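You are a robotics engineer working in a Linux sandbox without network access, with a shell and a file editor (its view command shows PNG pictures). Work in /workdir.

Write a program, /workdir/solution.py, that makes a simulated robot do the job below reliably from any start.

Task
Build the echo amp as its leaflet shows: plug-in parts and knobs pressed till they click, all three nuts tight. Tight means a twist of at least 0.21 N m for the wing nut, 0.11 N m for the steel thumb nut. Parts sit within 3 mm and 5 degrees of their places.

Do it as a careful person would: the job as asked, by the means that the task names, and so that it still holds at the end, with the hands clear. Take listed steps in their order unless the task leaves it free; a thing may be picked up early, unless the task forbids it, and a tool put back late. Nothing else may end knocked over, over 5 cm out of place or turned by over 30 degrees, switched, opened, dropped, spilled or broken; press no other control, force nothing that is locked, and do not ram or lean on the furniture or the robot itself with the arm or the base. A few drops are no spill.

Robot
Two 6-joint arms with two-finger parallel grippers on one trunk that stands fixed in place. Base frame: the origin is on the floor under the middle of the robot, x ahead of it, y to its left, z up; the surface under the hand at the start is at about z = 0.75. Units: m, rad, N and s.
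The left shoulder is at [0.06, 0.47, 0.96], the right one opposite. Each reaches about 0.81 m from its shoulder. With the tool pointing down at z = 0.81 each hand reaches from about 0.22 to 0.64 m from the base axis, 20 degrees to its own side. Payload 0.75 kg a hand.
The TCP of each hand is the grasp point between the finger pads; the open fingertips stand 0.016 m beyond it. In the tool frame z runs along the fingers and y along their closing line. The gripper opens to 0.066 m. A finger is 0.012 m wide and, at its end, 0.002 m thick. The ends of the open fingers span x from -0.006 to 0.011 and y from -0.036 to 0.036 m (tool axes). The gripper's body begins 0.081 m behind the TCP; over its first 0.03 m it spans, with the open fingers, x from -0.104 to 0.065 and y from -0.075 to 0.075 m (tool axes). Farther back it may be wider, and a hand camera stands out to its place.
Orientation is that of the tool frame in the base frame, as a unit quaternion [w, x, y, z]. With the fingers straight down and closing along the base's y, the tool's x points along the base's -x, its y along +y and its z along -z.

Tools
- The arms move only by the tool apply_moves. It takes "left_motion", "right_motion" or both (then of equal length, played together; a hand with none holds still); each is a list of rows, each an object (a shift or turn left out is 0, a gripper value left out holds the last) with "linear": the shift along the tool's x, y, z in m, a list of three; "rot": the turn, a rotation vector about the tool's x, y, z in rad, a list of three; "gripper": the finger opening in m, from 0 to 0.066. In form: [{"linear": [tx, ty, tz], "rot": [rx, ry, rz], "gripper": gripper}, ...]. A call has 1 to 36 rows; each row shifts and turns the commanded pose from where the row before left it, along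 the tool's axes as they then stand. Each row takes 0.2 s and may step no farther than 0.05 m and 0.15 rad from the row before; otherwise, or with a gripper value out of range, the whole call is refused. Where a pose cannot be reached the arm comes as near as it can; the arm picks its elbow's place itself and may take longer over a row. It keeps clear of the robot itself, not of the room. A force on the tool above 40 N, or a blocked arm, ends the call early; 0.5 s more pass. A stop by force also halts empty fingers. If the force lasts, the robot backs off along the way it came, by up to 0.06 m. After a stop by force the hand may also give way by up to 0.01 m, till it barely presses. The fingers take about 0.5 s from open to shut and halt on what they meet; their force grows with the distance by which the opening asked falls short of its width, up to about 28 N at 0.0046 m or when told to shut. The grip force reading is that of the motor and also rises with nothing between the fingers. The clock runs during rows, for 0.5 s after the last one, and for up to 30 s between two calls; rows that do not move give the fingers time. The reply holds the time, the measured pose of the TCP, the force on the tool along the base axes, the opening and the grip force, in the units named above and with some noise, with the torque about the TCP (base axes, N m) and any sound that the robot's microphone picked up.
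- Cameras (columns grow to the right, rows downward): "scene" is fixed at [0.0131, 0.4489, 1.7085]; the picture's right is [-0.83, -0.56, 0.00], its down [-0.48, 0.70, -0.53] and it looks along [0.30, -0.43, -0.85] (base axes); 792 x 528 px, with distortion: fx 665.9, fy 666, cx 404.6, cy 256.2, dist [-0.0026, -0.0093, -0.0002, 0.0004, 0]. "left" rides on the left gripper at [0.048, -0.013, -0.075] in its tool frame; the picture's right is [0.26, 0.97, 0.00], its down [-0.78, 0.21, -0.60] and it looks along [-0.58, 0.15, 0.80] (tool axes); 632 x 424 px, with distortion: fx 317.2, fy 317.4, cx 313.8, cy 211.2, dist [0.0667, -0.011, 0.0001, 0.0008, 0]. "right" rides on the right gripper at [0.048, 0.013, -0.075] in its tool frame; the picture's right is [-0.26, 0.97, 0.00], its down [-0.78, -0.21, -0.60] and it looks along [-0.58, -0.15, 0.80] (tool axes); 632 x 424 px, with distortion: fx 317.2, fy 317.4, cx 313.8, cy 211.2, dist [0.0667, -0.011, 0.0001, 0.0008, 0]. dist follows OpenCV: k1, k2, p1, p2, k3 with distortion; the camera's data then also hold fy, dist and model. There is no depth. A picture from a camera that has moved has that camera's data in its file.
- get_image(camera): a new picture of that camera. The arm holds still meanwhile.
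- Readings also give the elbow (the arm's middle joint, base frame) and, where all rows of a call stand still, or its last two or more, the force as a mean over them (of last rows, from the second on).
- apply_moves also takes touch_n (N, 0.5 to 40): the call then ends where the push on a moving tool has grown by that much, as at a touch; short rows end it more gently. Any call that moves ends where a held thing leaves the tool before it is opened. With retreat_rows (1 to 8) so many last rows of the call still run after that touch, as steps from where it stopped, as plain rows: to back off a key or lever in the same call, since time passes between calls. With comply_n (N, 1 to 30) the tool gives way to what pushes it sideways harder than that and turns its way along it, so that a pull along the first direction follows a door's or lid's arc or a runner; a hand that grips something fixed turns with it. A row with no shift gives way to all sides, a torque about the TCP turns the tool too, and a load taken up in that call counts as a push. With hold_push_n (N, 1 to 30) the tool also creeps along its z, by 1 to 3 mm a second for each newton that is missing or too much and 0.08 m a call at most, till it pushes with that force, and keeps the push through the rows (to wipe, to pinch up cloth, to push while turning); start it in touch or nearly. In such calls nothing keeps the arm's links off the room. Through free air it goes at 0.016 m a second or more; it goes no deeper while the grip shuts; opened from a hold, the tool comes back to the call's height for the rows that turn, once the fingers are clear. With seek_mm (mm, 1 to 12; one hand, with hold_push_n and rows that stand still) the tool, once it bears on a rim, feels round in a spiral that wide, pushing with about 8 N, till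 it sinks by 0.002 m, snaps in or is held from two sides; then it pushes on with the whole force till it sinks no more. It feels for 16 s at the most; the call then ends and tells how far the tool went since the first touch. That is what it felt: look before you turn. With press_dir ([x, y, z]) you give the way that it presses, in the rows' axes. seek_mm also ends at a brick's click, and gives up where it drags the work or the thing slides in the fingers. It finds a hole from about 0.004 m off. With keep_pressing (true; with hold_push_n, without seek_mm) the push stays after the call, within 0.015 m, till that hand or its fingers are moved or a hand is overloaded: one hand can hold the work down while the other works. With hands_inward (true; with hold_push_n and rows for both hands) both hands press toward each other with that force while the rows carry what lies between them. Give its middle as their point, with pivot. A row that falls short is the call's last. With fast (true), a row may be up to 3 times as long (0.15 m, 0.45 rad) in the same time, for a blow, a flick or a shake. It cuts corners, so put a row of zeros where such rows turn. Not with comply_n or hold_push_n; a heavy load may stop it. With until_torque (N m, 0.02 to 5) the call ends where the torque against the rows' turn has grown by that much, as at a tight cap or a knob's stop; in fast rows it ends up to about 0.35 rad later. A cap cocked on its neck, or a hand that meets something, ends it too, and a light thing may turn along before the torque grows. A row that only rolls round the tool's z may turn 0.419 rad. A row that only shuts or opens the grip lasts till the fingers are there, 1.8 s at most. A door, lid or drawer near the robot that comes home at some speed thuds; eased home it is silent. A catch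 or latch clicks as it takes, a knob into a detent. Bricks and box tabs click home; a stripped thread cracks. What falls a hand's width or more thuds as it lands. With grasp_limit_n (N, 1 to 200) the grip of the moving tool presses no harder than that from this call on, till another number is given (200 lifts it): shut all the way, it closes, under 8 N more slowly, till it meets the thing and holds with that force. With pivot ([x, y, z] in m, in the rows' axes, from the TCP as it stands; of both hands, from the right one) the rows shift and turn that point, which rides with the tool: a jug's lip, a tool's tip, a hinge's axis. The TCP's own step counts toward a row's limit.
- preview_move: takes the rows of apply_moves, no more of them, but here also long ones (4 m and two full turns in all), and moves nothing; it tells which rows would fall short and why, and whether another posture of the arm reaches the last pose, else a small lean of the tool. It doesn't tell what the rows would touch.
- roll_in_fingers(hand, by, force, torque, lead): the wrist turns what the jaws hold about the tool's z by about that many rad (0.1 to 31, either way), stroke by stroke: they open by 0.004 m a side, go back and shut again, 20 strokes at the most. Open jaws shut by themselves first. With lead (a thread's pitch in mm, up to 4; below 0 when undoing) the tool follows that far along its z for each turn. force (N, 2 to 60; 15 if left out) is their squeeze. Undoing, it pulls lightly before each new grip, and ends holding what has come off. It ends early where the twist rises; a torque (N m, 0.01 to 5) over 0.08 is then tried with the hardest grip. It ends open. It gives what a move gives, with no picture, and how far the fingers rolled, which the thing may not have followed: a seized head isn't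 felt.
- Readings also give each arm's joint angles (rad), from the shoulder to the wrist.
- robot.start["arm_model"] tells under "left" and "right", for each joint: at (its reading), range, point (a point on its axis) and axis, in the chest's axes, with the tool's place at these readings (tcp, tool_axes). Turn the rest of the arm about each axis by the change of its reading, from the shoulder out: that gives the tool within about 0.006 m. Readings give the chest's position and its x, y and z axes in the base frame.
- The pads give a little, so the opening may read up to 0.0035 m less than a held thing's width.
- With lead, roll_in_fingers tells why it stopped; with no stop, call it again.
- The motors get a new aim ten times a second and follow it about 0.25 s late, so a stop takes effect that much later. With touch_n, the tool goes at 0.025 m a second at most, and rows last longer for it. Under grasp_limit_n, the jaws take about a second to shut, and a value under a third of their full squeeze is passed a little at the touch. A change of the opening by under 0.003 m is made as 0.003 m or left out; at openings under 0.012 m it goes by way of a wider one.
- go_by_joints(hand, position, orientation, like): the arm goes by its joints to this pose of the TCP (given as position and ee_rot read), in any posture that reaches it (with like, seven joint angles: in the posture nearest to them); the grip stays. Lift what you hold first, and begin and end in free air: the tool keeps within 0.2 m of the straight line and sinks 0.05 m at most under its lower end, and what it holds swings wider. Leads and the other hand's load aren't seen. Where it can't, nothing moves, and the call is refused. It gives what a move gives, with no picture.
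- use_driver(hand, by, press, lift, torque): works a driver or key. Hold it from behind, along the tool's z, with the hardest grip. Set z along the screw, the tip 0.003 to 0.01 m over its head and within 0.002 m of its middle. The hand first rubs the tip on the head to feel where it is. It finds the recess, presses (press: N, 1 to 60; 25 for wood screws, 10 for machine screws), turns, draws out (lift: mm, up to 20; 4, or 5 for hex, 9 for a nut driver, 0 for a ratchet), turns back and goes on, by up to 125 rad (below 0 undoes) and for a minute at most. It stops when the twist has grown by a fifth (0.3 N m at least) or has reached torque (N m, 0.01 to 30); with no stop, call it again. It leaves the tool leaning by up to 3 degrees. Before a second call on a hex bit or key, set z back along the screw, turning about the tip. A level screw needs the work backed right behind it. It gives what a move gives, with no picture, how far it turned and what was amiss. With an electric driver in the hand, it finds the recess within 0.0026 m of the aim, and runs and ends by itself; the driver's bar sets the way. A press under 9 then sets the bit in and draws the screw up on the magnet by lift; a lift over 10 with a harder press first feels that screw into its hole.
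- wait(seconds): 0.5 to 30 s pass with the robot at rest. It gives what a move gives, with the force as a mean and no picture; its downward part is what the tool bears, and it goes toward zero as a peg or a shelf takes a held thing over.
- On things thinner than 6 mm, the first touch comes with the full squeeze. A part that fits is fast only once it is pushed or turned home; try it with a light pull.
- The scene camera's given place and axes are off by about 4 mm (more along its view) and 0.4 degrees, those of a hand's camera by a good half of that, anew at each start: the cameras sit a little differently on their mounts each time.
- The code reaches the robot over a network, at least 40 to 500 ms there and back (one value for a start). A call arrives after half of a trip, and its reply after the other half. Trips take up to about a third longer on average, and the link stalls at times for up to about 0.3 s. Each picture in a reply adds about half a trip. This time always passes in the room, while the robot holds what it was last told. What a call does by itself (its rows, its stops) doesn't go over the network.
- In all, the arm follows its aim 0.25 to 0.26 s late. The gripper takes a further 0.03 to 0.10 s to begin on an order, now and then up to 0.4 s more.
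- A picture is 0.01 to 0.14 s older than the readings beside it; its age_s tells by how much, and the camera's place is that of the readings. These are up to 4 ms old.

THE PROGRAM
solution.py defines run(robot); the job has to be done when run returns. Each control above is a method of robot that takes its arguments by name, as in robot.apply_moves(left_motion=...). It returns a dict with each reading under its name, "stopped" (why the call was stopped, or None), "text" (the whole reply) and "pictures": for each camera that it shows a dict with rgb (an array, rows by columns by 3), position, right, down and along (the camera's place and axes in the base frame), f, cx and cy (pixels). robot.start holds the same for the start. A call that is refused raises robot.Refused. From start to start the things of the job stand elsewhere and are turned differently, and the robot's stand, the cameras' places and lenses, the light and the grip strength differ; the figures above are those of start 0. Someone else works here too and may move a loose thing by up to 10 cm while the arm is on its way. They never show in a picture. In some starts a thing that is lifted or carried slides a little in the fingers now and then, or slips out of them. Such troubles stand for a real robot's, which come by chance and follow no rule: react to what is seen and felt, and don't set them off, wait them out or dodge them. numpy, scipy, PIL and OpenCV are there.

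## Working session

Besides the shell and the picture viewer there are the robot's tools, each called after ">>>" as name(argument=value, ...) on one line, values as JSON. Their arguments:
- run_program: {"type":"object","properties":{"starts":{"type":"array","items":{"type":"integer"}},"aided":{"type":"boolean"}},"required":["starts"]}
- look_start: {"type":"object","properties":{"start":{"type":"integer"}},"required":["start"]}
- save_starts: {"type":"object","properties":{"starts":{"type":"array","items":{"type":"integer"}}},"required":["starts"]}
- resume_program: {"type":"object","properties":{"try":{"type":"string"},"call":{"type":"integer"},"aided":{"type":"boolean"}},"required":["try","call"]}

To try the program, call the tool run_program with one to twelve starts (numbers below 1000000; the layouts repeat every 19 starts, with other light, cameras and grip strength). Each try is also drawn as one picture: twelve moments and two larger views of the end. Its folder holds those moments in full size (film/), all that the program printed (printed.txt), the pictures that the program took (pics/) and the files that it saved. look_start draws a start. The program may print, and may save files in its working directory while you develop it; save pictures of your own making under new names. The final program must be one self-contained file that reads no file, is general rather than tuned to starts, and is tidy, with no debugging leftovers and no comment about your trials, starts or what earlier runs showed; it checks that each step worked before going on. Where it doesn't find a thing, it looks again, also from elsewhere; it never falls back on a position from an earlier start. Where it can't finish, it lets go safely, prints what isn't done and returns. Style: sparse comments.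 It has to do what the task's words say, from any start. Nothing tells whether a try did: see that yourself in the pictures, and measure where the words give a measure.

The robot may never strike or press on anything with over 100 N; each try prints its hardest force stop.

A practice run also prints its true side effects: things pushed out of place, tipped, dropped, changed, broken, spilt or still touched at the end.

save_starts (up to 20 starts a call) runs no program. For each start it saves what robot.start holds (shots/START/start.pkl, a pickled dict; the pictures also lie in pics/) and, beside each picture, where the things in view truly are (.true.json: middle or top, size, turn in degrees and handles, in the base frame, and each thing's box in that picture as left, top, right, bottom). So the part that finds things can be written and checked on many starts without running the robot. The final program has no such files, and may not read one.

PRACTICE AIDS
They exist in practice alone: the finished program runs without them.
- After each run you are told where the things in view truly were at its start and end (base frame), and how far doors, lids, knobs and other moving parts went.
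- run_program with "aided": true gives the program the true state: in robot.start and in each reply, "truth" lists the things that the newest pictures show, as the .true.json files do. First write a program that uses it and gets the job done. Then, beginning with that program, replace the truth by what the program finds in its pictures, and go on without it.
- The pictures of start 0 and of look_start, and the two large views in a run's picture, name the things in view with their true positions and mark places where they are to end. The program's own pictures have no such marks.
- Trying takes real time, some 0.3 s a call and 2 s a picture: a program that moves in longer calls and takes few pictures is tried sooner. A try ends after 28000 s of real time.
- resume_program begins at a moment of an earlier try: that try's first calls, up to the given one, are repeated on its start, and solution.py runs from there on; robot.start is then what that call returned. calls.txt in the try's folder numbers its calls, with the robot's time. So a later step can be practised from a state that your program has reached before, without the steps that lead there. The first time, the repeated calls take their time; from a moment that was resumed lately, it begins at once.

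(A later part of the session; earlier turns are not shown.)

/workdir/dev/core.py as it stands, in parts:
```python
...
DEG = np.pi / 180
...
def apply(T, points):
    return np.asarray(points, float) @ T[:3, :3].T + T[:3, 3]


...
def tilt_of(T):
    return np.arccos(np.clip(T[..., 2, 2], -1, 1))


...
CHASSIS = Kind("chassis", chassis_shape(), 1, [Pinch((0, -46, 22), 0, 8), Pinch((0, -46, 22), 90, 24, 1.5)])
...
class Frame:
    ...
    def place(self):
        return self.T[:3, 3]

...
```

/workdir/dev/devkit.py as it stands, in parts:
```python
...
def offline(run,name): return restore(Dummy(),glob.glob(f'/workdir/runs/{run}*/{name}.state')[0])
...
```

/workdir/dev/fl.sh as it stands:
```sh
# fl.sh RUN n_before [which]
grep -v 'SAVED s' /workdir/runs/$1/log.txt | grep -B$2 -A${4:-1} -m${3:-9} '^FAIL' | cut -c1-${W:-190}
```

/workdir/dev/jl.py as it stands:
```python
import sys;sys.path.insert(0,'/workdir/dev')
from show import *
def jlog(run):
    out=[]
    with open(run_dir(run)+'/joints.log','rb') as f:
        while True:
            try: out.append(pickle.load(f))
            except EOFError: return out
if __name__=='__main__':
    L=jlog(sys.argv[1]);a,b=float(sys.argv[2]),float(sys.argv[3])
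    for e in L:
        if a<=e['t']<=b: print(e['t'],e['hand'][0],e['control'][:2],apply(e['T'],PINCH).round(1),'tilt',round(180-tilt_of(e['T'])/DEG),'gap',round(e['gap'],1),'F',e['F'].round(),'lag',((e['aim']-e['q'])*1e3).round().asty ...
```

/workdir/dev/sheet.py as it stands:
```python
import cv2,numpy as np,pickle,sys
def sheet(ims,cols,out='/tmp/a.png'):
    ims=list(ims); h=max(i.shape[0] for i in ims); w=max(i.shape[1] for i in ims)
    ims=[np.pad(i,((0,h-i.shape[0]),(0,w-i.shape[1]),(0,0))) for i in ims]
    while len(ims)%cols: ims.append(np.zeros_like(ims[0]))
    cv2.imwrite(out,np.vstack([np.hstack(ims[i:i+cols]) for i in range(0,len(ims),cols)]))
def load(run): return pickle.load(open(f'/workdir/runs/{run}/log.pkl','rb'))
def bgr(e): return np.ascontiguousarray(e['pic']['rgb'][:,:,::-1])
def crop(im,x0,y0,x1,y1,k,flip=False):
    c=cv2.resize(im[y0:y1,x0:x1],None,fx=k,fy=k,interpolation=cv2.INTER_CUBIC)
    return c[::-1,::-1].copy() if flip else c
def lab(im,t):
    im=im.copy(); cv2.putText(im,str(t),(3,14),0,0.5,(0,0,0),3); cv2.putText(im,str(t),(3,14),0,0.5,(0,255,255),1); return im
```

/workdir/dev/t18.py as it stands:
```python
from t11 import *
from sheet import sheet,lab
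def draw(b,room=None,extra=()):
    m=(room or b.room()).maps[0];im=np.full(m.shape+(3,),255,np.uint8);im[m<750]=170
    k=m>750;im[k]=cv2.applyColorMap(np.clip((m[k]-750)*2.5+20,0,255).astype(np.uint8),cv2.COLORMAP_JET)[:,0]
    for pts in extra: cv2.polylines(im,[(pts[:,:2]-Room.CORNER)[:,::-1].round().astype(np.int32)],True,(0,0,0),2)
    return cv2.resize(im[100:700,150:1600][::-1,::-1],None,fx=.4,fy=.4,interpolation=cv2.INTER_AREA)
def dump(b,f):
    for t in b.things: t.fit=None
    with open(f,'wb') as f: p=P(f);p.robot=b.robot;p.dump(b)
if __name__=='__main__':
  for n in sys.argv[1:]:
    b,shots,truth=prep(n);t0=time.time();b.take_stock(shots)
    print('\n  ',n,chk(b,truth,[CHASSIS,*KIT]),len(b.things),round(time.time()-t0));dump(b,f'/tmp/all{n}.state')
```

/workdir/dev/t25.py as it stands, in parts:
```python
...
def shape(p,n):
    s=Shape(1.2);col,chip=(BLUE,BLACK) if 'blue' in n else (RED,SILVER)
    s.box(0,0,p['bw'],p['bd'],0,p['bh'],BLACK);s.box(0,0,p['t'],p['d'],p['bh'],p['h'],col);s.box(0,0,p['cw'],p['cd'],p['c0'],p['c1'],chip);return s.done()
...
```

>>> run_program(starts=[62,63,64,66,69,71,73,75,60,61], aided=true)

```text
start 62: the program ran to its end; ended at 2617 s after 1824 calls; force stops 0; side effects: none; picture: runs/055_start62/film.png
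truly, at the start (base frame, m): amplifier chassis middle [0.453, 0.072, 0.786], turned -90.0 degrees; ring transformer middle [0.33, 0.153, 0.763], turned -103.0 degrees; clamp disc middle [0.351, 0.318, 0.754], turned -145.0 degrees; main board middle [0.525, -0.117, 0.764], turned -91.0 degrees; tone board middle [0.529, -0.234, 0.772], turned 170.0 degrees; amplifier hood middle [0.473, 0.327, 0.795], turned -90.0 degrees; wing nut middle [0.549, 0.142, 0.757], turned 84.0 degrees; capacitor middle [0.29, -0.153, 0.758], turned -123.0 degrees; capacitor middle [0.474, -0.306, 0.758], turned -31.0 degrees; heat sink middle [0.306, -0.33, 0.757], turned 77.0 degrees; relay middle [0.542, -0.334, 0.758], turned -122.0 degrees; blue player module middle [0.357, -0.093, 0.769], turned -78.0 degrees; red radio module middle [0.367, -0.137, 0.769], turned -78.0 degrees; flat fuse middle [0.297, -0.107, 0.753], turned 132.0 degrees; steel thumb nut middle [0.377, -0.336, 0.755], turned 119.0 degrees; steel thumb nut middle [0.274, -0.193, 0.755], turned 27.0 degrees
truly, at the end (base frame, m): amplifier chassis middle [0.312, 0.053, 0.786], turned -88.0 degrees; amplifier hood middle [0.313, 0.052, 0.802], turned -88.0 degrees; steel thumb nut middle [0.299, -0.035, 0.816], turned -22.0 degrees; steel thumb nut middle [0.292, 0.14, 0.816], turned -83.0 degrees; amplifier knob middle [0.264, 0.108, 0.821], turned -21.0 degrees; amplifier knob middle [0.268, -0.006, 0.821], turned -162.0 degrees; amplifier knob middle [0.267, 0.032, 0.821], turned -58.0 degrees; amplifier knob middle [0.265, 0.07, 0.821], turned 62.0 degrees; short white lead middle [0.313, -0.485, 0.752]; short white lead middle [0.395, -0.485, 0.752]; narrow white plug middle [0.334, -0.571, 0.753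], turned 93.0 degrees; wide white plug middle [0.292, -0.572, 0.754], turned -90.0 degrees; wide white plug middle [0.374, -0.572, 0.754], turned -90.0 degrees; narrow white plug middle [0.416, -0.571, 0.753], turned 93.0 degrees; short white lead middle [0.477, -0.485, 0.752]; wide white plug middle [0.456, -0.572, 0.754], turned -90.0 degrees
#525 v65 s6 the grip missed the main board [take:1870 < lift:2049 < fetch:2061 < ins]
#738 v95 s9 the capacitor is not where it was [lose:1566 < find_top:1840 < lift:2042 < ]
undone 0 wall 30 cpu 180

start 63: the program ran to its end; ended at 2559 s after 1699 calls; force stops 0; side effects: none; picture: runs/055_start63/film.png
truly, at the start (base frame, m): amplifier chassis middle [0.504, -0.016, 0.786], turned -99.0 degrees; ring transformer middle [0.36, 0.205, 0.763], turned -21.0 degrees; main board middle [0.556, -0.227, 0.764], turned -94.0 degrees; tone board middle [0.369, -0.484, 0.775], turned 94.0 degrees; amplifier hood middle [0.533, 0.239, 0.795], turned -91.0 degrees; wing nut middle [0.417, 0.334, 0.757], turned 25.0 degrees; capacitor middle [0.552, -0.429, 0.758], turned -139.0 degrees; capacitor middle [0.498, -0.348, 0.758], turned -6.0 degrees; heat sink middle [0.677, -0.468, 0.757], turned -121.0 degrees; relay middle [0.435, -0.444, 0.758], turned -157.0 degrees; blue player module middle [0.366, -0.234, 0.769], turned -64.0 degrees; red radio module middle [0.386, -0.275, 0.769], turned -64.0 degrees; flat fuse middle [0.33, -0.405, 0.753], turned -6.0 degrees; steel thumb nut middle [0.386, -0.369, 0.755], turned -94.0 degrees; amplifier knob middle [0.424, 0.406, 0.758], turned -146.0 degrees; amplifier knob middle [0.696, 0.401, 0.758], turned -165.0 degrees
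truly, at the end (base frame, m): amplifier chassis middle [0.364, -0.008, 0.786], turned -94.0 degrees; tone board middle [0.318, -0.005, 0.802], turned -94.0 degrees; amplifier hood middle [0.365, -0.007, 0.802], turned -94.0 degrees; steel thumb nut middle [0.355, 0.081, 0.816], turned -52.0 degrees; steel thumb nut middle [0.342, -0.094, 0.816], turned 99.0 degrees; amplifier knob middle [0.322, 0.052, 0.821], turned -119.0 degrees; amplifier knob middle [0.319, 0.014, 0.821], turned -63.0 degrees; amplifier knob middle [0.316, -0.024, 0.821], turned 16.0 degrees; amplifier knob middle [0.314, -0.061, 0.821], turned -114.0 degrees; short white lead middle [0.363, -0.585, 0.752]; short white lead middle [0.445, -0.585, 0.752]; wide white plug middle [0.342, -0.672, 0.754], turned -90.0 degrees; narrow white plug middle [0.384, -0.671, 0.753], turned 93.0 degrees; wide white plug middle [0.424, -0.672, 0.754], turned -90.0 degrees; module holder middle [0.383, -0.276, 0.754], turned -63.0 degrees; short white lead middle [0.527, -0.585, 0.752]
#67 v2 s0 the knob is not where it was [lose:1566 < check:1860 < take:1865 < lif]
#616 v86 s9 the capacitor is not where it was [lose:1566 < check:1860 < take:1863 < lif]
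undone 0 wall 30 cpu 167

start 64: the program ran to its end; ended at 1954 s after 1603 calls; force stops 0; side effects: none; picture: runs/055_start64/film.png
truly, at the start (base frame, m): amplifier chassis middle [0.518, 0.074, 0.786], turned -97.0 degrees; ring transformer middle [0.369, 0.096, 0.763], turned 37.0 degrees; clamp disc middle [0.351, 0.293, 0.754], turned -75.0 degrees; main board middle [0.547, -0.133, 0.764], turned -84.0 degrees; tone board middle [0.402, -0.305, 0.775], turned -64.0 degrees; amplifier hood middle [0.499, 0.351, 0.795], turned -105.0 degrees; wing nut middle [0.367, 0.515, 0.757], turned -127.0 degrees; capacitor middle [0.571, -0.406, 0.758], turned -89.0 degrees; capacitor middle [0.553, -0.286, 0.758], turned 56.0 degrees; heat sink middle [0.666, -0.349, 0.757], turned -10.0 degrees; relay middle [0.608, -0.36, 0.758], turned 32.0 degrees; blue player module middle [0.393, -0.135, 0.769], turned -86.0 degrees; red radio module middle [0.396, -0.18, 0.769], turned -86.0 degrees; flat fuse middle [0.695, -0.258, 0.753], turned 141.0 degrees; steel thumb nut middle [0.446, -0.094, 0.755], turned 135.0 degrees; steel thumb nut middle [0.664, -0.196, 0.755], turned -121.0 degrees
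truly, at the end (base frame, m): amplifier chassis middle [0.366, 0.03, 0.786], turned -89.0 degrees; amplifier hood middle [0.367, 0.03, 0.802], turned -89.0 degrees; steel thumb nut middle [0.351, -0.058, 0.816], turned -38.0 degrees; steel thumb nut middle [0.349, 0.118, 0.816], turned -175.0 degrees; amplifier knob middle [0.321, 0.011, 0.821], turned -46.0 degrees; amplifier knob middle [0.32, 0.049, 0.821], turned 25.0 degrees; amplifier knob middle [0.321, -0.027, 0.821], turned 157.0 degrees; amplifier knob middle [0.319, 0.087, 0.821], turned -82.0 degrees; short white lead middle [0.363, -0.485, 0.752]; wide white plug middle [0.342, -0.572, 0.754], turned -90.0 degrees; narrow white plug middle [0.384, -0.571, 0.753], turned 93.0 degrees; short white lead middle [0.445, -0.485, 0.752]; wide white plug middle [0.424, -0.572, 0.754], turned -90.0 degrees; narrow white plug middle [0.466, -0.571, 0.753], turned 93.0 degrees; wide white plug middle [0.506, -0.572, 0.754], turned -90.0 degrees; short white lead middle [0.527, -0.485, 0.752]

undone 0 wall 26 cpu 128

start 66: the program ran to its end; ended at 2253 s after 1685 calls; force stops 0; side effects: none; picture: runs/055_start66/film.png
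truly, at the start (base frame, m): amplifier chassis middle [0.478, 0.045, 0.786], turned -87.0 degrees; ring transformer middle [0.336, 0.19, 0.763], turned -171.0 degrees; clamp disc middle [0.312, 0.301, 0.754], turned -58.0 degrees; main board middle [0.532, -0.214, 0.764], turned -89.0 degrees; tone board middle [0.432, -0.158, 0.783], turned 87.0 degrees; amplifier hood middle [0.478, 0.319, 0.795], turned -86.0 degrees; wing nut middle [0.361, 0.078, 0.757], turned 25.0 degrees; capacitor middle [0.278, -0.278, 0.758], turned 40.0 degrees; capacitor middle [0.383, -0.327, 0.758], turned -173.0 degrees; heat sink middle [0.472, -0.312, 0.757], turned -172.0 degrees; relay middle [0.641, -0.319, 0.758], turned -98.0 degrees; blue player module middle [0.367, -0.081, 0.769], turned -89.0 degrees; red radio module middle [0.368, -0.126, 0.769], turned -89.0 degrees; flat fuse middle [0.315, -0.218, 0.753], turned 115.0 degrees; steel thumb nut middle [0.477, -0.229, 0.755], turned 175.0 degrees; steel thumb nut middle [0.463, -0.145, 0.755], turned 84.0 degrees
truly, at the end (base frame, m): amplifier chassis middle [0.325, 0.067, 0.786], turned -83.0 degrees; amplifier hood middle [0.325, 0.067, 0.802], turned -83.0 degrees; steel thumb nut middle [0.319, -0.022, 0.816], turned 21.0 degrees; steel thumb nut middle [0.299, 0.153, 0.816], turned 24.0 degrees; amplifier knob middle [0.272, 0.119, 0.821], turned 111.0 degrees; amplifier knob middle [0.281, 0.043, 0.821], turned 121.0 degrees; amplifier knob middle [0.286, 0.005, 0.821], turned -170.0 degrees; amplifier knob middle [0.277, 0.081, 0.821], turned -42.0 degrees; short white lead middle [0.313, -0.535, 0.752]; short white lead middle [0.395, -0.535, 0.752]; narrow white plug middle [0.334, -0.621, 0.753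], turned 93.0 degrees; wide white plug middle [0.292, -0.622, 0.754], turned -90.0 degrees; wide white plug middle [0.374, -0.622, 0.754], turned -90.0 degrees; short white lead middle [0.477, -0.535, 0.752]; narrow white plug middle [0.416, -0.621, 0.753], turned 93.0 degrees; wide white plug middle [0.456, -0.622, 0.754], turned -90.0 degrees
#655 v100 s8 the relay is not where it was [lose:1566 < check:1860 < take:1865 < lif]
undone 0 wall 28 cpu 145

start 69: the program ran to its end; ended at 2051 s after 1637 calls; force stops 0; side effects: none; picture: runs/055_start69/film.png
truly, at the start (base frame, m): amplifier chassis middle [0.516, 0.053, 0.786], turned -91.0 degrees; ring transformer middle [0.356, 0.069, 0.763], turned 174.0 degrees; clamp disc middle [0.376, 0.474, 0.754], turned -57.0 degrees; main board middle [0.547, -0.132, 0.764], turned -85.0 degrees; tone board middle [0.665, -0.269, 0.772], turned -2.0 degrees; amplifier hood middle [0.495, 0.331, 0.795], turned -89.0 degrees; wing nut middle [0.612, 0.434, 0.757], turned -24.0 degrees; capacitor middle [0.347, -0.143, 0.758], turned 160.0 degrees; capacitor middle [0.579, -0.32, 0.758], turned -24.0 degrees; heat sink middle [0.663, -0.36, 0.757], turned 155.0 degrees; relay middle [0.325, -0.069, 0.758], turned -118.0 degrees; blue player module middle [0.424, -0.102, 0.769], turned -92.0 degrees; red radio module middle [0.422, -0.146, 0.769], turned -92.0 degrees; flat fuse middle [0.481, -0.229, 0.753], turned 91.0 degrees; steel thumb nut middle [0.557, -0.262, 0.755], turned 127.0 degrees; steel thumb nut middle [0.482, -0.382, 0.755], turned -57.0 degrees
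truly, at the end (base frame, m): amplifier chassis middle [0.37, 0.039, 0.786], turned -90.0 degrees; amplifier hood middle [0.37, 0.038, 0.802], turned -90.0 degrees; steel thumb nut middle [0.353, 0.127, 0.816], turned -1.0 degrees; steel thumb nut middle [0.354, -0.049, 0.816], turned 145.0 degrees; amplifier knob middle [0.323, 0.096, 0.821], turned 165.0 degrees; amplifier knob middle [0.324, 0.02, 0.821], turned -141.0 degrees; amplifier knob middle [0.324, -0.018, 0.821], turned 60.0 degrees; amplifier knob middle [0.324, 0.058, 0.821], turned -174.0 degrees; short white lead middle [0.363, -0.485, 0.752]; wide white plug middle [0.342, -0.571, 0.754], turned -90.0 degrees; narrow white plug middle [0.384, -0.571, 0.753], turned 93.0 degrees; short white lead middle [0.445, -0.485, 0.752]; wide white plug middle [0.424, -0.571, 0.754], turned -90.0 degrees; narrow white plug middle [0.466, -0.571, 0.753], turned 93.0 degrees; wide white plug middle [0.506, -0.571, 0.754], turned -90.0 degrees; short white lead middle [0.527, -0.485, 0.752]
#451 v63 s5 stopped in row 9 (right hand): the held thing left the  [call:1019 < follow:1037 < steer:1804 < t]
undone 0 wall 27 cpu 166

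start 71: the program ran to its end; ended at 1918 s after 1496 calls; force stops 2, the hardest at 57 N; side effects: none; picture: runs/055_start71/film.png
truly, at the start (base frame, m): amplifier chassis middle [0.418, 0.112, 0.786], turned 174.0 degrees; ring transformer middle [0.398, 0.256, 0.763], turned 147.0 degrees; clamp disc middle [0.379, 0.435, 0.754], turned -127.0 degrees; main board middle [0.573, -0.077, 0.764], turned -85.0 degrees; tone board middle [0.578, -0.334, 0.772], turned 173.0 degrees; amplifier hood middle [0.53, 0.376, 0.795], turned -93.0 degrees; wing nut middle [0.327, 0.318, 0.757], turned 43.0 degrees; capacitor middle [0.495, -0.197, 0.758], turned -7.0 degrees; capacitor middle [0.334, -0.04, 0.758], turned -130.0 degrees; heat sink middle [0.583, -0.2, 0.757], turned 21.0 degrees; relay middle [0.561, 0.103, 0.758], turned -9.0 degrees; blue player module middle [0.418, -0.043, 0.769], turned -87.0 degrees; red radio module middle [0.42, -0.088, 0.769], turned -87.0 degrees; flat fuse middle [0.455, -0.276, 0.753], turned 99.0 degrees; steel thumb nut middle [0.557, 0.05, 0.755], turned 179.0 degrees; steel thumb nut middle [0.442, -0.338, 0.755], turned 119.0 degrees
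truly, at the end (base frame, m): amplifier chassis middle [0.396, 0.233, 0.786], turned -138.0 degrees; tone board middle [0.365, 0.266, 0.802], turned -138.0 degrees; amplifier hood middle [0.396, 0.232, 0.802], turned -138.0 degrees; steel thumb nut middle [0.331, -0.051, 0.755], turned 166.0 degrees; steel thumb nut middle [0.45, 0.304, 0.82], turned 45.0 degrees; amplifier knob middle [0.398, 0.541, 0.758], turned 1.0 degrees; amplifier knob middle [0.358, 0.577, 0.758], turned 162.0 degrees; amplifier knob middle [0.605, 0.549, 0.758], turned -40.0 degrees; amplifier knob middle [0.652, 0.417, 0.758], turned 107.0 degrees; amplifier leaflet middle [0.682, 0.122, 0.897], turned -90.0 degrees; wide white plug middle [0.342, -0.522, 0.754], turned -90.0 degrees; short white lead middle [0.363, -0.435, 0.752]; narrow white plug middle [0.384, -0.521, 0.753], turned 93.0 degrees; wide white plug middle [0.424, -0.522, 0.754], turned -90.0 degrees; short white lead middle [0.445, -0.435, 0.752]; narrow white plug middle [0.466, -0.521, 0.753], turned 93.0 degrees
#917 v151 s11 the grip missed the heat sink [take:1870 < lift:2049 < fetch:2061 < ins]
#1303 v218 s15 the thumb nut is not in its place [give_up:1516 < screw:2187 < fill:2306 < ]
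#1388 v223 s15 the amp is not where it was [enter:2086 < insert:2125 < fill:2304 < w]
#1460 v223 s15 no way to bring the thumb nut to its place [plan:2009 < lift:2043 < fetch:2061 < ins]
#1476 v223 s15 no free way for the arm [route:1254 < steer:1800 < travel:1790 < ]
#1496 v223 s15 no free way for the arm [route:1254 < steer:1800 < travel:1790 < ]
CRASH KeyError('enough')build:2348
undone 6 wall 26 cpu 256

start 73: the program ran to its end; ended at 2333 s after 1759 calls; force stops 0; side effects: none; picture: runs/055_start73/film.png
truly, at the start (base frame, m): amplifier chassis middle [0.439, -0.086, 0.786], turned 91.0 degrees; ring transformer middle [0.313, -0.043, 0.763], turned -111.0 degrees; clamp disc middle [0.317, 0.175, 0.754], turned -107.0 degrees; main board middle [0.516, -0.28, 0.764], turned -80.0 degrees; tone board middle [0.349, -0.402, 0.777], turned -89.0 degrees; amplifier hood middle [0.465, 0.14, 0.795], turned -86.0 degrees; wing nut middle [0.623, 0.191, 0.757], turned -170.0 degrees; capacitor middle [0.278, -0.155, 0.758], turned -46.0 degrees; capacitor middle [0.285, -0.36, 0.758], turned -61.0 degrees; heat sink middle [0.422, -0.425, 0.757], turned 12.0 degrees; relay middle [0.56, -0.393, 0.758], turned 52.0 degrees; blue player module middle [0.363, -0.257, 0.769], turned -102.0 degrees; red radio module middle [0.353, -0.301, 0.769], turned -102.0 degrees; flat fuse middle [0.608, -0.304, 0.753], turned 13.0 degrees; steel thumb nut middle [0.363, -0.57, 0.755], turned -10.0 degrees; steel thumb nut middle [0.513, -0.515, 0.755], turned -55.0 degrees
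truly, at the end (base frame, m): amplifier chassis middle [0.374, -0.115, 0.786], turned 88.0 degrees; amplifier hood middle [0.375, -0.116, 0.802], turned 88.0 degrees; steel thumb nut middle [0.387, -0.204, 0.816], turned 173.0 degrees; steel thumb nut middle [0.394, -0.028, 0.816], turned 143.0 degrees; amplifier knob middle [0.419, -0.136, 0.821], turned -1.0 degrees; amplifier knob middle [0.421, -0.098, 0.821], turned -106.0 degrees; amplifier knob middle [0.418, -0.174, 0.821], turned -172.0 degrees; amplifier knob middle [0.422, -0.06, 0.821], turned -36.0 degrees; short white lead middle [0.313, -0.635, 0.752]; short white lead middle [0.395, -0.635, 0.752]; module holder middle [0.35, -0.303, 0.754], turned -102.0 degrees; narrow board rest middle [0.433, -0.298, 0.755], turned -90.0 degrees; short white lead middle [0.477, -0.635, 0.752]; narrow white plug middle [0.334, -0.721, 0.753], turned 93.0 degrees; wide white plug middle [0.292, -0.721, 0.754], turned -90.0 degrees; wide white plug middle [0.374, -0.721, 0.754], turned -90.0 degrees

undone 0 wall 29 cpu 148

start 75: the program ran to its end; ended at 2338 s after 1550 calls; force stops 0; side effects: none; picture: runs/055_start75/film.png
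truly, at the start (base frame, m): amplifier chassis middle [0.451, 0.135, 0.786], turned -104.0 degrees; ring transformer middle [0.399, 0.53, 0.763], turned 4.0 degrees; clamp disc middle [0.311, 0.122, 0.754], turned -167.0 degrees; main board middle [0.513, -0.078, 0.764], turned -90.0 degrees; tone board middle [0.322, -0.024, 0.772], turned 92.0 degrees; amplifier hood middle [0.473, 0.377, 0.795], turned -90.0 degrees; wing nut middle [0.309, 0.371, 0.757], turned 116.0 degrees; capacitor middle [0.379, -0.348, 0.758], turned -107.0 degrees; capacitor middle [0.442, -0.207, 0.758], turned -147.0 degrees; heat sink middle [0.322, -0.214, 0.757], turned -76.0 degrees; relay middle [0.519, -0.24, 0.758], turned -68.0 degrees; blue player module middle [0.376, -0.044, 0.769], turned -95.0 degrees; red radio module middle [0.372, -0.089, 0.769], turned -95.0 degrees; flat fuse middle [0.466, -0.136, 0.753], turned -116.0 degrees; steel thumb nut middle [0.649, -0.211, 0.755], turned -175.0 degrees; steel thumb nut middle [0.583, -0.167, 0.755], turned -27.0 degrees
truly, at the end (base frame, m): amplifier chassis middle [0.437, 0.147, 0.786], turned -102.0 degrees; amplifier hood middle [0.436, 0.147, 0.802], turned -101.0 degrees; steel thumb nut middle [0.404, 0.064, 0.816], turned -150.0 degrees; steel thumb nut middle [0.439, 0.236, 0.816], turned -31.0 degrees; amplifier knob middle [0.403, 0.212, 0.821], turned -91.0 degrees; amplifier knob middle [0.38, 0.101, 0.821], turned -54.0 degrees; amplifier knob middle [0.395, 0.175, 0.821], turned -136.0 degrees; amplifier knob middle [0.388, 0.138, 0.821], turned -43.0 degrees; narrow white plug middle [0.334, -0.521, 0.753], turned 93.0 degrees; wide white plug middle [0.292, -0.522, 0.754], turned -90.0 degrees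; short white lead middle [0.313, -0.435, 0.752]; wide white plug middle [0.374, -0.522, 0.754], turned -90.0 degrees; short white lead middle [0.395, -0.435, 0.752]; narrow white plug middle [0.416, -0.521, 0.753], turned 93.0 degrees; wide white plug middle [0.456, -0.522, 0.754], turned -90.0 degrees; green handset middle [0.508, -0.632, 0.831], turned -90.0 degrees
#93 v9 s2 the ring transformer is not in the fingers as it was [check_grip:1879 < enter:2082 < insert:21]
undone 0 wall 28 cpu 148

start 60: the program ran to its end; ended at 1789 s after 1525 calls; force stops 0; side effects: none; picture: runs/055_start60/film.png
truly, at the start (base frame, m): amplifier chassis middle [0.527, 0.0, 0.786], turned -90.0 degrees; ring transformer middle [0.377, 0.013, 0.763], turned -146.0 degrees; clamp disc middle [0.354, 0.256, 0.754], turned 36.0 degrees; main board middle [0.563, -0.178, 0.764], turned -90.0 degrees; tone board middle [0.418, -0.391, 0.772], turned 99.0 degrees; amplifier hood middle [0.524, 0.23, 0.795], turned -90.0 degrees; wing nut middle [0.44, 0.427, 0.757], turned -153.0 degrees; capacitor middle [0.388, -0.098, 0.758], turned -142.0 degrees; capacitor middle [0.475, -0.279, 0.758], turned -126.0 degrees; heat sink middle [0.509, -0.35, 0.757], turned 110.0 degrees; relay middle [0.572, -0.277, 0.758], turned 102.0 degrees; blue player module middle [0.395, -0.185, 0.769], turned -107.0 degrees; red radio module middle [0.382, -0.228, 0.769], turned -107.0 degrees; flat fuse middle [0.681, -0.227, 0.753], turned 171.0 degrees; steel thumb nut middle [0.638, -0.433, 0.755], turned 168.0 degrees; steel thumb nut middle [0.637, -0.254, 0.755], turned 65.0 degrees
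truly, at the end (base frame, m): amplifier chassis middle [0.361, 0.02, 0.786], turned -90.0 degrees; amplifier hood middle [0.362, 0.021, 0.802], turned -90.0 degrees; steel thumb nut middle [0.346, -0.068, 0.816], turned 115.0 degrees; steel thumb nut middle [0.345, 0.108, 0.816], turned -18.0 degrees; amplifier knob middle [0.315, 0.002, 0.821], turned -141.0 degrees; amplifier knob middle [0.315, 0.078, 0.821], turned 73.0 degrees; amplifier knob middle [0.315, 0.04, 0.821], turned 87.0 degrees; amplifier knob middle [0.315, -0.036, 0.821], turned 76.0 degrees; short white lead middle [0.363, -0.535, 0.752]; short white lead middle [0.445, -0.535, 0.752]; wide white plug middle [0.342, -0.622, 0.754], turned -90.0 degrees; narrow white plug middle [0.384, -0.621, 0.753], turned 93.0 degrees; wide white plug middle [0.424, -0.622, 0.754], turned -90.0 degrees; narrow white plug middle [0.466, -0.621, 0.753], turned 93.0 degrees; short white lead middle [0.527, -0.535, 0.752]; module holder middle [0.378, -0.232, 0.754], turned -107.0 degrees

undone 0 wall 25 cpu 135

start 61: the program ran to its end; ended at 1930 s after 1592 calls; force stops 0; side effects: none; picture: runs/055_start61/film.png
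truly, at the start (base frame, m): amplifier chassis middle [0.442, -0.03, 0.786], turned -88.0 degrees; ring transformer middle [0.339, 0.162, 0.763], turned -15.0 degrees; clamp disc middle [0.31, 0.283, 0.754], turned 98.0 degrees; main board middle [0.524, -0.254, 0.764], turned -86.0 degrees; tone board middle [0.591, -0.453, 0.772], turned 98.0 degrees; amplifier hood middle [0.459, 0.225, 0.795], turned -91.0 degrees; wing nut middle [0.584, 0.219, 0.757], turned 106.0 degrees; capacitor middle [0.323, -0.131, 0.758], turned 48.0 degrees; capacitor middle [0.598, -0.287, 0.758], turned 45.0 degrees; heat sink middle [0.437, -0.39, 0.757], turned -167.0 degrees; relay middle [0.329, -0.223, 0.758], turned 87.0 degrees; blue player module middle [0.388, -0.224, 0.769], turned -92.0 degrees; red radio module middle [0.386, -0.269, 0.769], turned -92.0 degrees; flat fuse middle [0.319, -0.36, 0.753], turned -77.0 degrees; steel thumb nut middle [0.54, -0.111, 0.755], turned -130.0 degrees; steel thumb nut middle [0.549, -0.488, 0.755], turned 160.0 degrees
truly, at the end (base frame, m): amplifier chassis middle [0.321, 0.007, 0.786], turned -86.0 degrees; amplifier hood middle [0.32, 0.007, 0.802], turned -86.0 degrees; steel thumb nut middle [0.299, 0.093, 0.816], turned -159.0 degrees; steel thumb nut middle [0.31, -0.082, 0.816], turned 6.0 degrees; amplifier knob middle [0.274, 0.022, 0.821], turned -40.0 degrees; amplifier knob middle [0.279, -0.054, 0.821], turned -66.0 degrees; amplifier knob middle [0.276, -0.016, 0.821], turned -89.0 degrees; amplifier knob middle [0.271, 0.06, 0.821], turned 26.0 degrees; short white lead middle [0.313, -0.585, 0.752]; short white lead middle [0.395, -0.585, 0.752]; short white lead middle [0.477, -0.585, 0.752]; narrow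 white plug middle [0.334, -0.671, 0.753], turned 93.0 degrees; wide white plug middle [0.374, -0.672, 0.754], turned -90.0 degrees; narrow white plug middle [0.416, -0.671, 0.753], turned 93.0 degrees; module holder middle [0.384, -0.27, 0.754], turned -92.0 degrees; wide white plug middle [0.456, -0.672, 0.754], turned -90.0 degrees
#172 v21 s3 stopped in row 5 (left hand): the held thing left the t [call:1019 < follow:1037 < steer:1804 < t]
undone 0 wall 26 cpu 145
```

```bash
cd /workdir/dev; awk '/===== 15/{p=1} p' ../runs/055_start71/log.txt | grep -v 'SAVED s\|^Setback' | cut -c1-175 | head -48; grep 'berth\|haul' ../runs/055_start71/log.txt
```

```text
===== 15 thumb nut
PLAN thumb nut right grip 0 14 tilt 0 at [ 440. -337.  751.] stop (array([330.,  10., 750.]), 0) cost 3.6 0.3s
  v206 r|thumb 0.83/62 0.3 0.1
  v207 r|thumb 0.86/66 0.1 0.0
  v208 r|thumb 0.93/53 2.0 2.9
  v209 r|thumb 0.98/56 0.1 0.5
  v210 r|thumb 0.80/60 2.0 0.0
PLAN thumb nut left grip 0 14 tilt 0 at [331.  12. 750.] stop None cost 0.3 0.0s
  v211 l|thumb 0.76/57 0.1 0.0
  v212 l|thumb 0.77/59 0.2 0.0
  v213 l|thumb 0.93/56 1.5 3.4
  v214 l|hood 0.94/140 0.4 0.1|chass NO 1.00/8 0.0 0.0|tone  0.79/45 0.1 0.1|thumb 0.85/53 0.0 0.2
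  v215 l|hood 0.92/102 0.1 0.0|tone  0.76/22 0.1 0.0|thumb 0.92/57 0.0 0.1
   enter 0 1 [ 0.1  13.61] [1.84 8.54] [0. 0. 0.] [ 3.2 -0.7  9.1]
  v216 l|hood 0.81/140 0.3 0.1|chass 0.98/45 0.4 0.2|tone  0.70/19 0.1 0.1|thumb 0.75/62 0.0 0.1
  v217 l|thumb NO 0.03/2 0.0 0.0
   stroke 0 [0.  4.6] 0.1 [ 2.  1. -6.  2.  0.  4.  2.] 0.0 T z820.0 y161

FAIL Failed('the thumb nut is not in its place') give_up:1516 < screw:2187 < fill:2306 < work:2336
SAVED f3 call 1303 t 1640.9
   unconfirmed thumb nut [False, False, False, False]
===== 15 thumb nut
PLAN thumb nut left grip 0 14 tilt 0 at [475. 159. 812.] stop None cost 0.3 0.1s
  v218 l|thumb 0.84/64 0.8 0.1
  v219 l|thumb 0.58/45 0.8 0.1
  v220 l|thumb 0.80/51 0.6 3.0
  v221 l|hood NO 0.42/48 0.0 0.0|tone  NO 0.11/5 0.0 0.0|thumb 0.83/55 0.6 5.2
  v222 l|hood NO 0.02/8 0.0 0.0|tone  NO 0.04/3 0.0 0.0|thumb 0.89/59 1.4 11.6

FAIL Failed('the amp is not where it was') enter:2086 < insert:2125 < fill:2304 < work:2336
SAVED f4 call 1388 t 1761.3
    #1392 ap t=1770.0 stopped in row 27 (left hand): the force on the tool passed its limit at 57 N (the reading []
    #1397 ap t=1774.6 stopped in row 4 (left hand): the force on the tool passed its limit at 47 N (the readings []
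|thum 0.73 0.69 0.68 0.36 0.26 0.25 0.24|thum 0.73 0.69 0.68 0.36 0.26 0.25 0.24   unconfirmed thumb nut [False, False, False, False]
   unconfirmed thumb nut [False, False, False]
===== 15 thumb nut

FAIL Failed('no way to bring the thumb nut to its place') plan:2009 < lift:2043 < fetch:2061 < insert:2123 < fill:2304 < work:2336
SAVED f5 call 1460 t 1870.4

FAIL Failed('no free way for the arm') route:1254 < steer:1800 < travel:1790 < survey:2233 < work:2329
SAVED f6 call 1476 t 1890.5

FAIL Failed('no free way for the arm') route:1254 < steer:1800 < travel:1790 < survey:2233 < work:2329
SAVED f7 call 1496 t 1918.3
   berth [-10.  20.   0.] 14.4 []
   haul left [-9. 19. -0.] [-0.1  0.1 -0.3] 7.8
   haul left [ 2.  4. -0.] [-0.   0.  -0.6] 7.8
   berth [0. 0. 0.] 13.4 []
```

```bash
cd /workdir/dev; python3 jl.py 055_start71 1619 1645 | cut -c1-130; python3 show.py 055_start71 f 215 216 217
```

```text
1619.7 l go [493.2 137.8 825.7] tilt 3 gap 12.9 F [ 4. -3. 14.] lag [ -2   1   7  -2 -15   0] thumb nut 
1620.8 l go [491.9 139.2 821.1] tilt 3 gap 12.9 F [-7.  6.  6.] lag [-3 -3 -2  0 -3 11] thumb nut 
1621.8 l go [491.6 140.2 820.9] tilt 3 gap 12.9 F [-5.  4.  6.] lag [-2 -3 -2 -2 -1 11] thumb nut 
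1622.9 l go [491.8 141.3 820.7] tilt 3 gap 12.9 F [ 4. -3.  8.] lag [-2 -5  0 -2 -3  4] thumb nut 
1624.0 l go [492.3 142.1 820.6] tilt 3 gap 12.9 F [-7.  5.  6.] lag [-1 -4  0 -2 -3 12] thumb nut 
1625.1 l go [493.  142.4 820.4] tilt 3 gap 12.9 F [-4.  4.  5.] lag [ 1 -5  0 -3 -3 10] thumb nut 
1626.2 l go [493.9 142.4 820.2] tilt 3 gap 12.9 F [-4.  3.  5.] lag [ 1 -5  0 -1 -5 14] thumb nut 
1627.2 l go [494.9 142.1 820. ] tilt 3 gap 12.9 F [-8.  7.  5.] lag [ 1 -5 -1 -2 -6 12] thumb nut 
1628.2 l ap [494.8 141.8 818.4] tilt 3 gap 25.8 F [ 1. -0.  3.] lag [ 1 -8  0 -1 -4  3]  
1631.5 l go [503.3 153.  817.5] tilt 2 gap 25.5 F [-2.  7.  3.] lag [-32  -9  -3 -12   1 -20]  
1632.5 l go [499.8 149.  830.9] tilt 3 gap 25.5 F [ 2.  1. -7.] lag [-21 -37 -13  -8   3  -3]  
1633.4 l go [500.2 142.9 827.1] tilt 1 gap 25.5 F [ 5. -1. 10.] lag [-16   3  10  -2  -4 -11]  
1634.2 l go [497.3 143.1 829.2] tilt 3 gap 24.9 F [ 4. -1. -8.] lag [-13 -36 -11 -12  15   8]  
1635.0 l go [496.7 140.2 825.8] tilt 1 gap 25.2 F [ 5. -1. 10.] lag [-14   4  11   3  -5  -3]  
1635.8 l go [493.6 140.3 827.3] tilt 3 gap 24.9 F [ 5. -2. -8.] lag [ -9 -35 -13  -7  16  -4]  
1636.7 l go [494.4 138.  823.2] tilt 1 gap 25.2 F [ 3. -1. 10.] lag [-12   3  13   6  -3 -10]  
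1637.5 l go [490.8 139.  826.2] tilt 3 gap 24.9 F [ 5. -1. -6.] lag [ -6 -36  -8  -7   9  -1]  
1638.3 l go [491.7 137.3 821.9] tilt 0 gap 25.2 F [ 5. -3. 10.] lag [-10   4  12   7  -5  -8]  
1639.1 l go [489.2 137.9 823.7] tilt 3 gap 24.9 F [ 4. -3. -8.] lag [ -1 -37 -13  -9  15   3]  
1640.0 l go [490.2 136.2 819.4] tilt 0 gap 25.2 F [ 4. -4.  9.] lag [-6  4  6  5  1 -5]  
1640.9 l ap [489.4 136.2 817.3] tilt 0 gap 0.0 F [ 4. -3.  9.] lag [-3  1  5  0  3  5]  
1642.2 l ap [489.3 136.  817.5] tilt 0 gap 9.9 F [ 4. -3.  1.] lag [-4  1  5  2  3  5]  
1643.1 l go [485.7 137.5 848.6] tilt 1 gap 9.9 F [ 0. -0. -6.] lag [ -4 -39 -13   1   3  -1]  
1643.8 l go [485.5 137.5 862. ] tilt 1 gap 9.9 F [ 1. -1. -6.] lag [ -3 -40 -14   2   3   2]  
```

View /tmp/a.png

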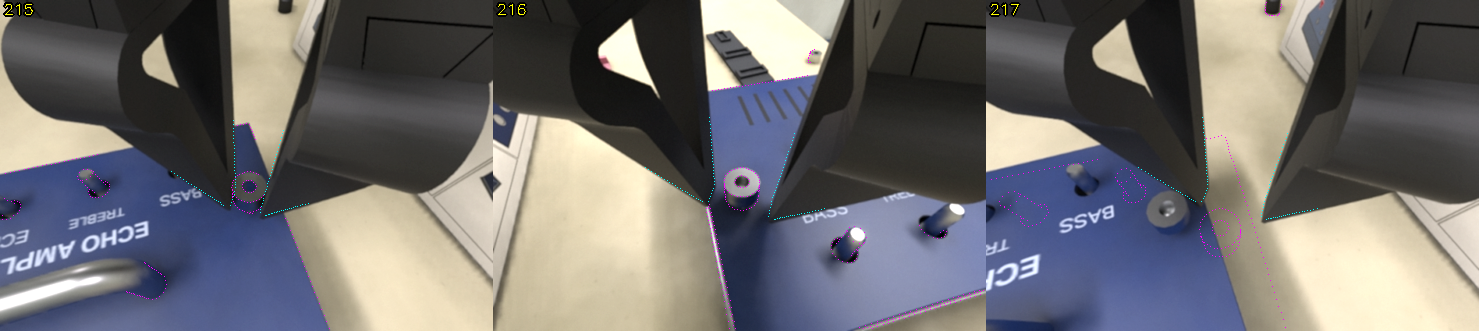

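```bash
cd /workdir/dev; python3 - <<'E'
from devkit import *
b=offline('055_start71','f6')
for a in b.arms: print(a.name,a.place.round(),a.parked,a.gap,round(180-tilt_of(a.T)/DEG))
print([(t.name[:5],t.place.round()) for t in b.things if not t.mounted or t.kind is CHASSIS])
g=b.ground;print([(x,int(g[x-100,900-200:900+200].max())) for x in range(300,700,40)])
from t18 import draw
cv2.imwrite('/tmp/a.png',draw(b))
E
for s in 62 63 66 69 75 61; do echo "######## $s"; W=130 bash fl.sh 055_start$s 4 0 2 | grep -v '^$\|^--\|^FAIL'; done; W=130 bash fl.sh 055_start71 5 0 2 | grep -v '^$\|^--' | head -12
```

```text
left [425. 433. 938.] False 65.69999999999999 12
right [ 328. -480.  983.] True 66.0 0
[('chass', array([388., 138., 750.])), ('knob', array([396., 543., 750.])), ('knob', array([604., 551., 750.])), ('knob', array([651., 418., 750.])), ('knob', array([355., 578., 750.])), ('thumb', array([329., -50., 750.]))]
[(300, 750), (340, 750), (380, 750), (420, 762), (460, 750), (500, 762), (540, 750), (580, 762), (620, 750), (660, 938)]
######## 62
######## 63
######## 66
######## 69
######## 75
######## 61
```

View /tmp/a.png

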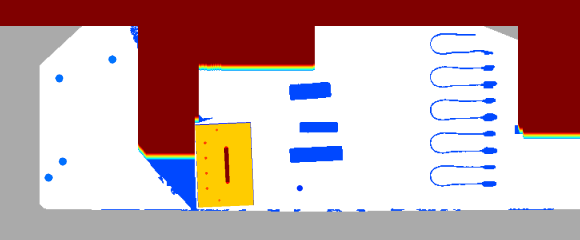

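```bash
cd /workdir/dev; for s in 62 63 66 69 75 61; do echo "######## $s"; W=130 bash fl.sh 055_start$s 4 2 0 | grep -v '^$\|^--\|^FAIL'; done; W=130 bash fl.sh 055_start71 5 2 0 | grep -v '^$\|^--' | head -12; grep -h '^|' ../runs/055_start{62,63,66,69,75,61}/log.txt | grep -v hood | cut -c1-160
```

```text
######## 62
  v62 r|chass 0.83/281 0.8 0.3|tone  0.88/499 0.8 0.3
  v63 r|main  0.75/515 0.4 0.0
  v64 r|main  0.77/528 0.3 0.0
  v94 r|main  0.76/441 0.3 0.1|chass 0.89/176 0.3 0.1|relay 0.96/64 1.1 0.5
   left True [1.09 0.07]
===== 9 capacitor
######## 63
PLAN knob left grip 0 19 tilt 0 at [390.  24. 750.] stop (array([390., 280., 750.]), 0) cost 3.8 0.5s
  v0 l|knob 0.99/119 0.3 0.1
  v1 l|knob NO 0.02/4 0.0 0.0
  v84 r top capacitor [-0.74] 0.84
PLAN capacitor right grip 14 16.0 tilt 0 at [ 551. -410.  758.] stop (array([ 483., -451.,  758.]), 90) cost 11.4 2.4s
  v85 r|capac NO 0.55/36 0.0 0.0
######## 66
PLAN relay right grip 0 15 tilt 0 at [ 530. -400.  750.] stop None cost 0.1 0.1s
  v98 r|relay 0.83/85 1.5 0.1
  v99 r|relay NO 0.54/55 0.0 0.0
######## 69
  v61 r|tone  0.85/275 0.1 0.1
  v62 r|tone  0.76/129 0.7 0.6
    #451 ap t=513.0 stopped in row 9 (right hand): the held thing left the tool; the commanded pose is now the []
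######## 75
  v6 l|ring  0.98/114 0.3 0.3
  v7 l|ring  0.88/104 0.6 0.3
  v8 l|chass 0.91/331 0.7 0.1|ring  NO 0.15/28 0.0 0.0
######## 61
  v19 l|clamp 0.95/119 0.1 0.3
  v20 l|clamp 0.97/89 0.9 0.6
    #172 ap t=221.6 stopped in row 5 (left hand): the held thing left the tool; the commanded pose is now the  []
   press 18 [ 11.7 -15.8  29.1] -0.4 
PLAN heat sink right grip 24 40.0 tilt 50 at [364.  87. 801.] stop (array([ 330., -136.,  757.]), 90) cost 24.9 1.3s
  v140 r|heat  0.94/251 0.9 0.1
  v141 r|heat  0.96/280 0.3 0.1
FAIL Failed('the grip missed the heat sink') take:1870 < lift:2049 < fetch:2061 < insert:2123 < fill:2304 < work:2336
   press 18 [ 7.1 -8.5 27.4] -0.3 
PLAN heat sink right grip 26 40.0 tilt 42 at [364.  87. 801.] stop (array([ 369., -239.,  757.]), 90) cost 22.0 1.3s
  v149 r|heat  0.94/245 0.8 0.1
  v150 r|heat  0.95/279 0.2 0.1
FAIL Failed('the grip missed the heat sink') take:1870 < lift:2049 < fetch:2061 < insert:2123 < fill:2304 < work:2336
|main 1.33* 0.42 0.09SAVED s6_1 call 590 t 883.2
|capa 1.28* 0.57 0.53 0.52 0.35SAVED s9_2 call 801 t 1185.5
|knob 1.54* 0.70 0.68 0.68 0.67 0.47
|capa 1.41* 0.70 0.61 0.48 0.40SAVED s9_2 call 681 t 1032.4
|rela 1.57* 0.22 0.20SAVED s8_1 call 720 t 966.9
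|tone 1.28* 0.84 0.80 0.74 0.67 0.16|capa 1.28* 0.59 0.52 0.41 0.39 0.32SAVED s5_1 call 515 t 623.8
|clam 1.68* 0.73 0.65 0.37SAVED s3_1 call 235 t 312.0
```

```bash
cd /workdir/dev; grep -h 'PLAN main' ../runs/055*/log.txt | cut -c1-120; grep 'PLAN relay' ../runs/055_start66/log.txt;  grep 'PLAN cap' ../runs/055_start63/log.txt | head -2; python3 - <<'E'
import sys;sys.argv=['x']
from jl import *
L=jlog('055_start62');t=[float(l.split()[-1]) for l in open('/workdir/runs/055_start62/log.txt') if l.startswith('SAVED f1')][0]
for e in L:
    if t-5<=e['t']<=t+2: print(e['t'],e['control'][:2],apply(e['T'],PINCH).round(1),'gap',round(e['gap'],1),e['F'].round())
E
python3 show.py 055_start66 f 98 99; cp /tmp/a.png /tmp/b.png; python3 show.py 055_start62 f 64;  python3 -c "
import cv2,numpy as np
a,b=cv2.imread('/tmp/a.png'),cv2.imread('/tmp/b.png');h=min(a.shape[0],b.shape[0]);a=cv2.resize(a,(int(a.shape[1]*h/a.shape[0]),h));b=cv2.resize(b,(int(b.shape[1]*h/b.shape[0]),h));cv2.imwrite('/tmp/a.png',np.hstack([b[:,:int(h*3)],a[:,:int(h*1.5)]]))"
```

```text
PLAN main board right grip 78 56.0 tilt 8 at [ 558. -178.  761.] stop None cost 4.6 0.8s
PLAN main board right grip 53 11.5 tilt 8 at [ 520. -253.  761.] stop None cost 6.5 0.5s
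PLAN main board right grip 53 11.5 tilt 8 at [ 527. -122.  761.] stop None cost 6.7 0.7s
PLAN main board right grip 55 11.5 tilt 16 at [ 531. -138.  762.] stop None cost 8.3 1.0s
PLAN main board right grip 78 56.0 tilt 8 at [ 560. -218.  761.] stop None cost 4.6 0.8s
PLAN main board right grip 15 56.0 tilt 8 at [ 551. -125.  761.] stop None cost 4.1 0.6s
PLAN main board right grip 55 11.5 tilt 16 at [ 532. -212.  761.] stop None cost 8.4 1.1s
PLAN main board right grip 0 56.0 tilt 0 at [ 544. -135.  761.] stop None cost 3.8 1.1s
PLAN main board right grip 49 54.0 tilt 40 at [571. -76. 761.] stop (array([ 330., -120.,  750.]), 0) cost 21.3 0.8s
PLAN main board left grip 32 54.0 tilt 24 at [ 331. -120.  750.] stop None cost 8.8 0.9s
PLAN main board right grip 53 11.5 tilt 8 at [ 518. -279.  761.] stop None cost 6.9 0.5s
PLAN main board right grip 55 11.5 tilt 16 at [519. -70. 761.] stop (array([300., -30., 750.]), 0) cost 13.8 1.2s
PLAN main board left grip 39 54.0 tilt 0 at [300. -29. 750.] stop None cost 3.0 0.0s
PLAN relay right grip 110 24 tilt 40 at [ 642. -317.  750.] stop (array([ 530., -400.,  750.]), 0) cost 16.9 0.8s
PLAN relay right grip 0 15 tilt 0 at [ 530. -400.  750.] stop None cost 0.1 0.1s
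PLAN relay right grip 0 15 tilt 0 at [ 530. -401.  750.] stop None cost 0.1 0.1s
PLAN capacitor right grip 14 16.0 tilt 0 at [ 551. -410.  758.] stop (array([ 483., -451.,  758.]), 90) cost 11.4 2.4s
PLAN capacitor right grip 14 16.0 tilt 0 at [ 552. -411.  758.] stop (array([ 483., -451.,  758.]), 90) cost 11.4 2.3s
763.1 go [ 524.3 -112.   775.8] gap 21.1 [ 2.  1. -5.]
764.1 go [ 527.4 -108.   774.3] gap 21.0 [-0.  1. 10.]
765.2 go [ 525.6 -110.9  775.5] gap 21.1 [15. 14. -5.]
766.2 go [ 528.3 -109.8  774.2] gap 20.8 [-1. -0. 11.]
767.4 ap [ 529.5 -108.   774.8] gap 0.0 [ 8.  7. 12.]
769.4 ap [ 530.  -107.3  775.4] gap 9.9 [ 7.  5. -0.]
```

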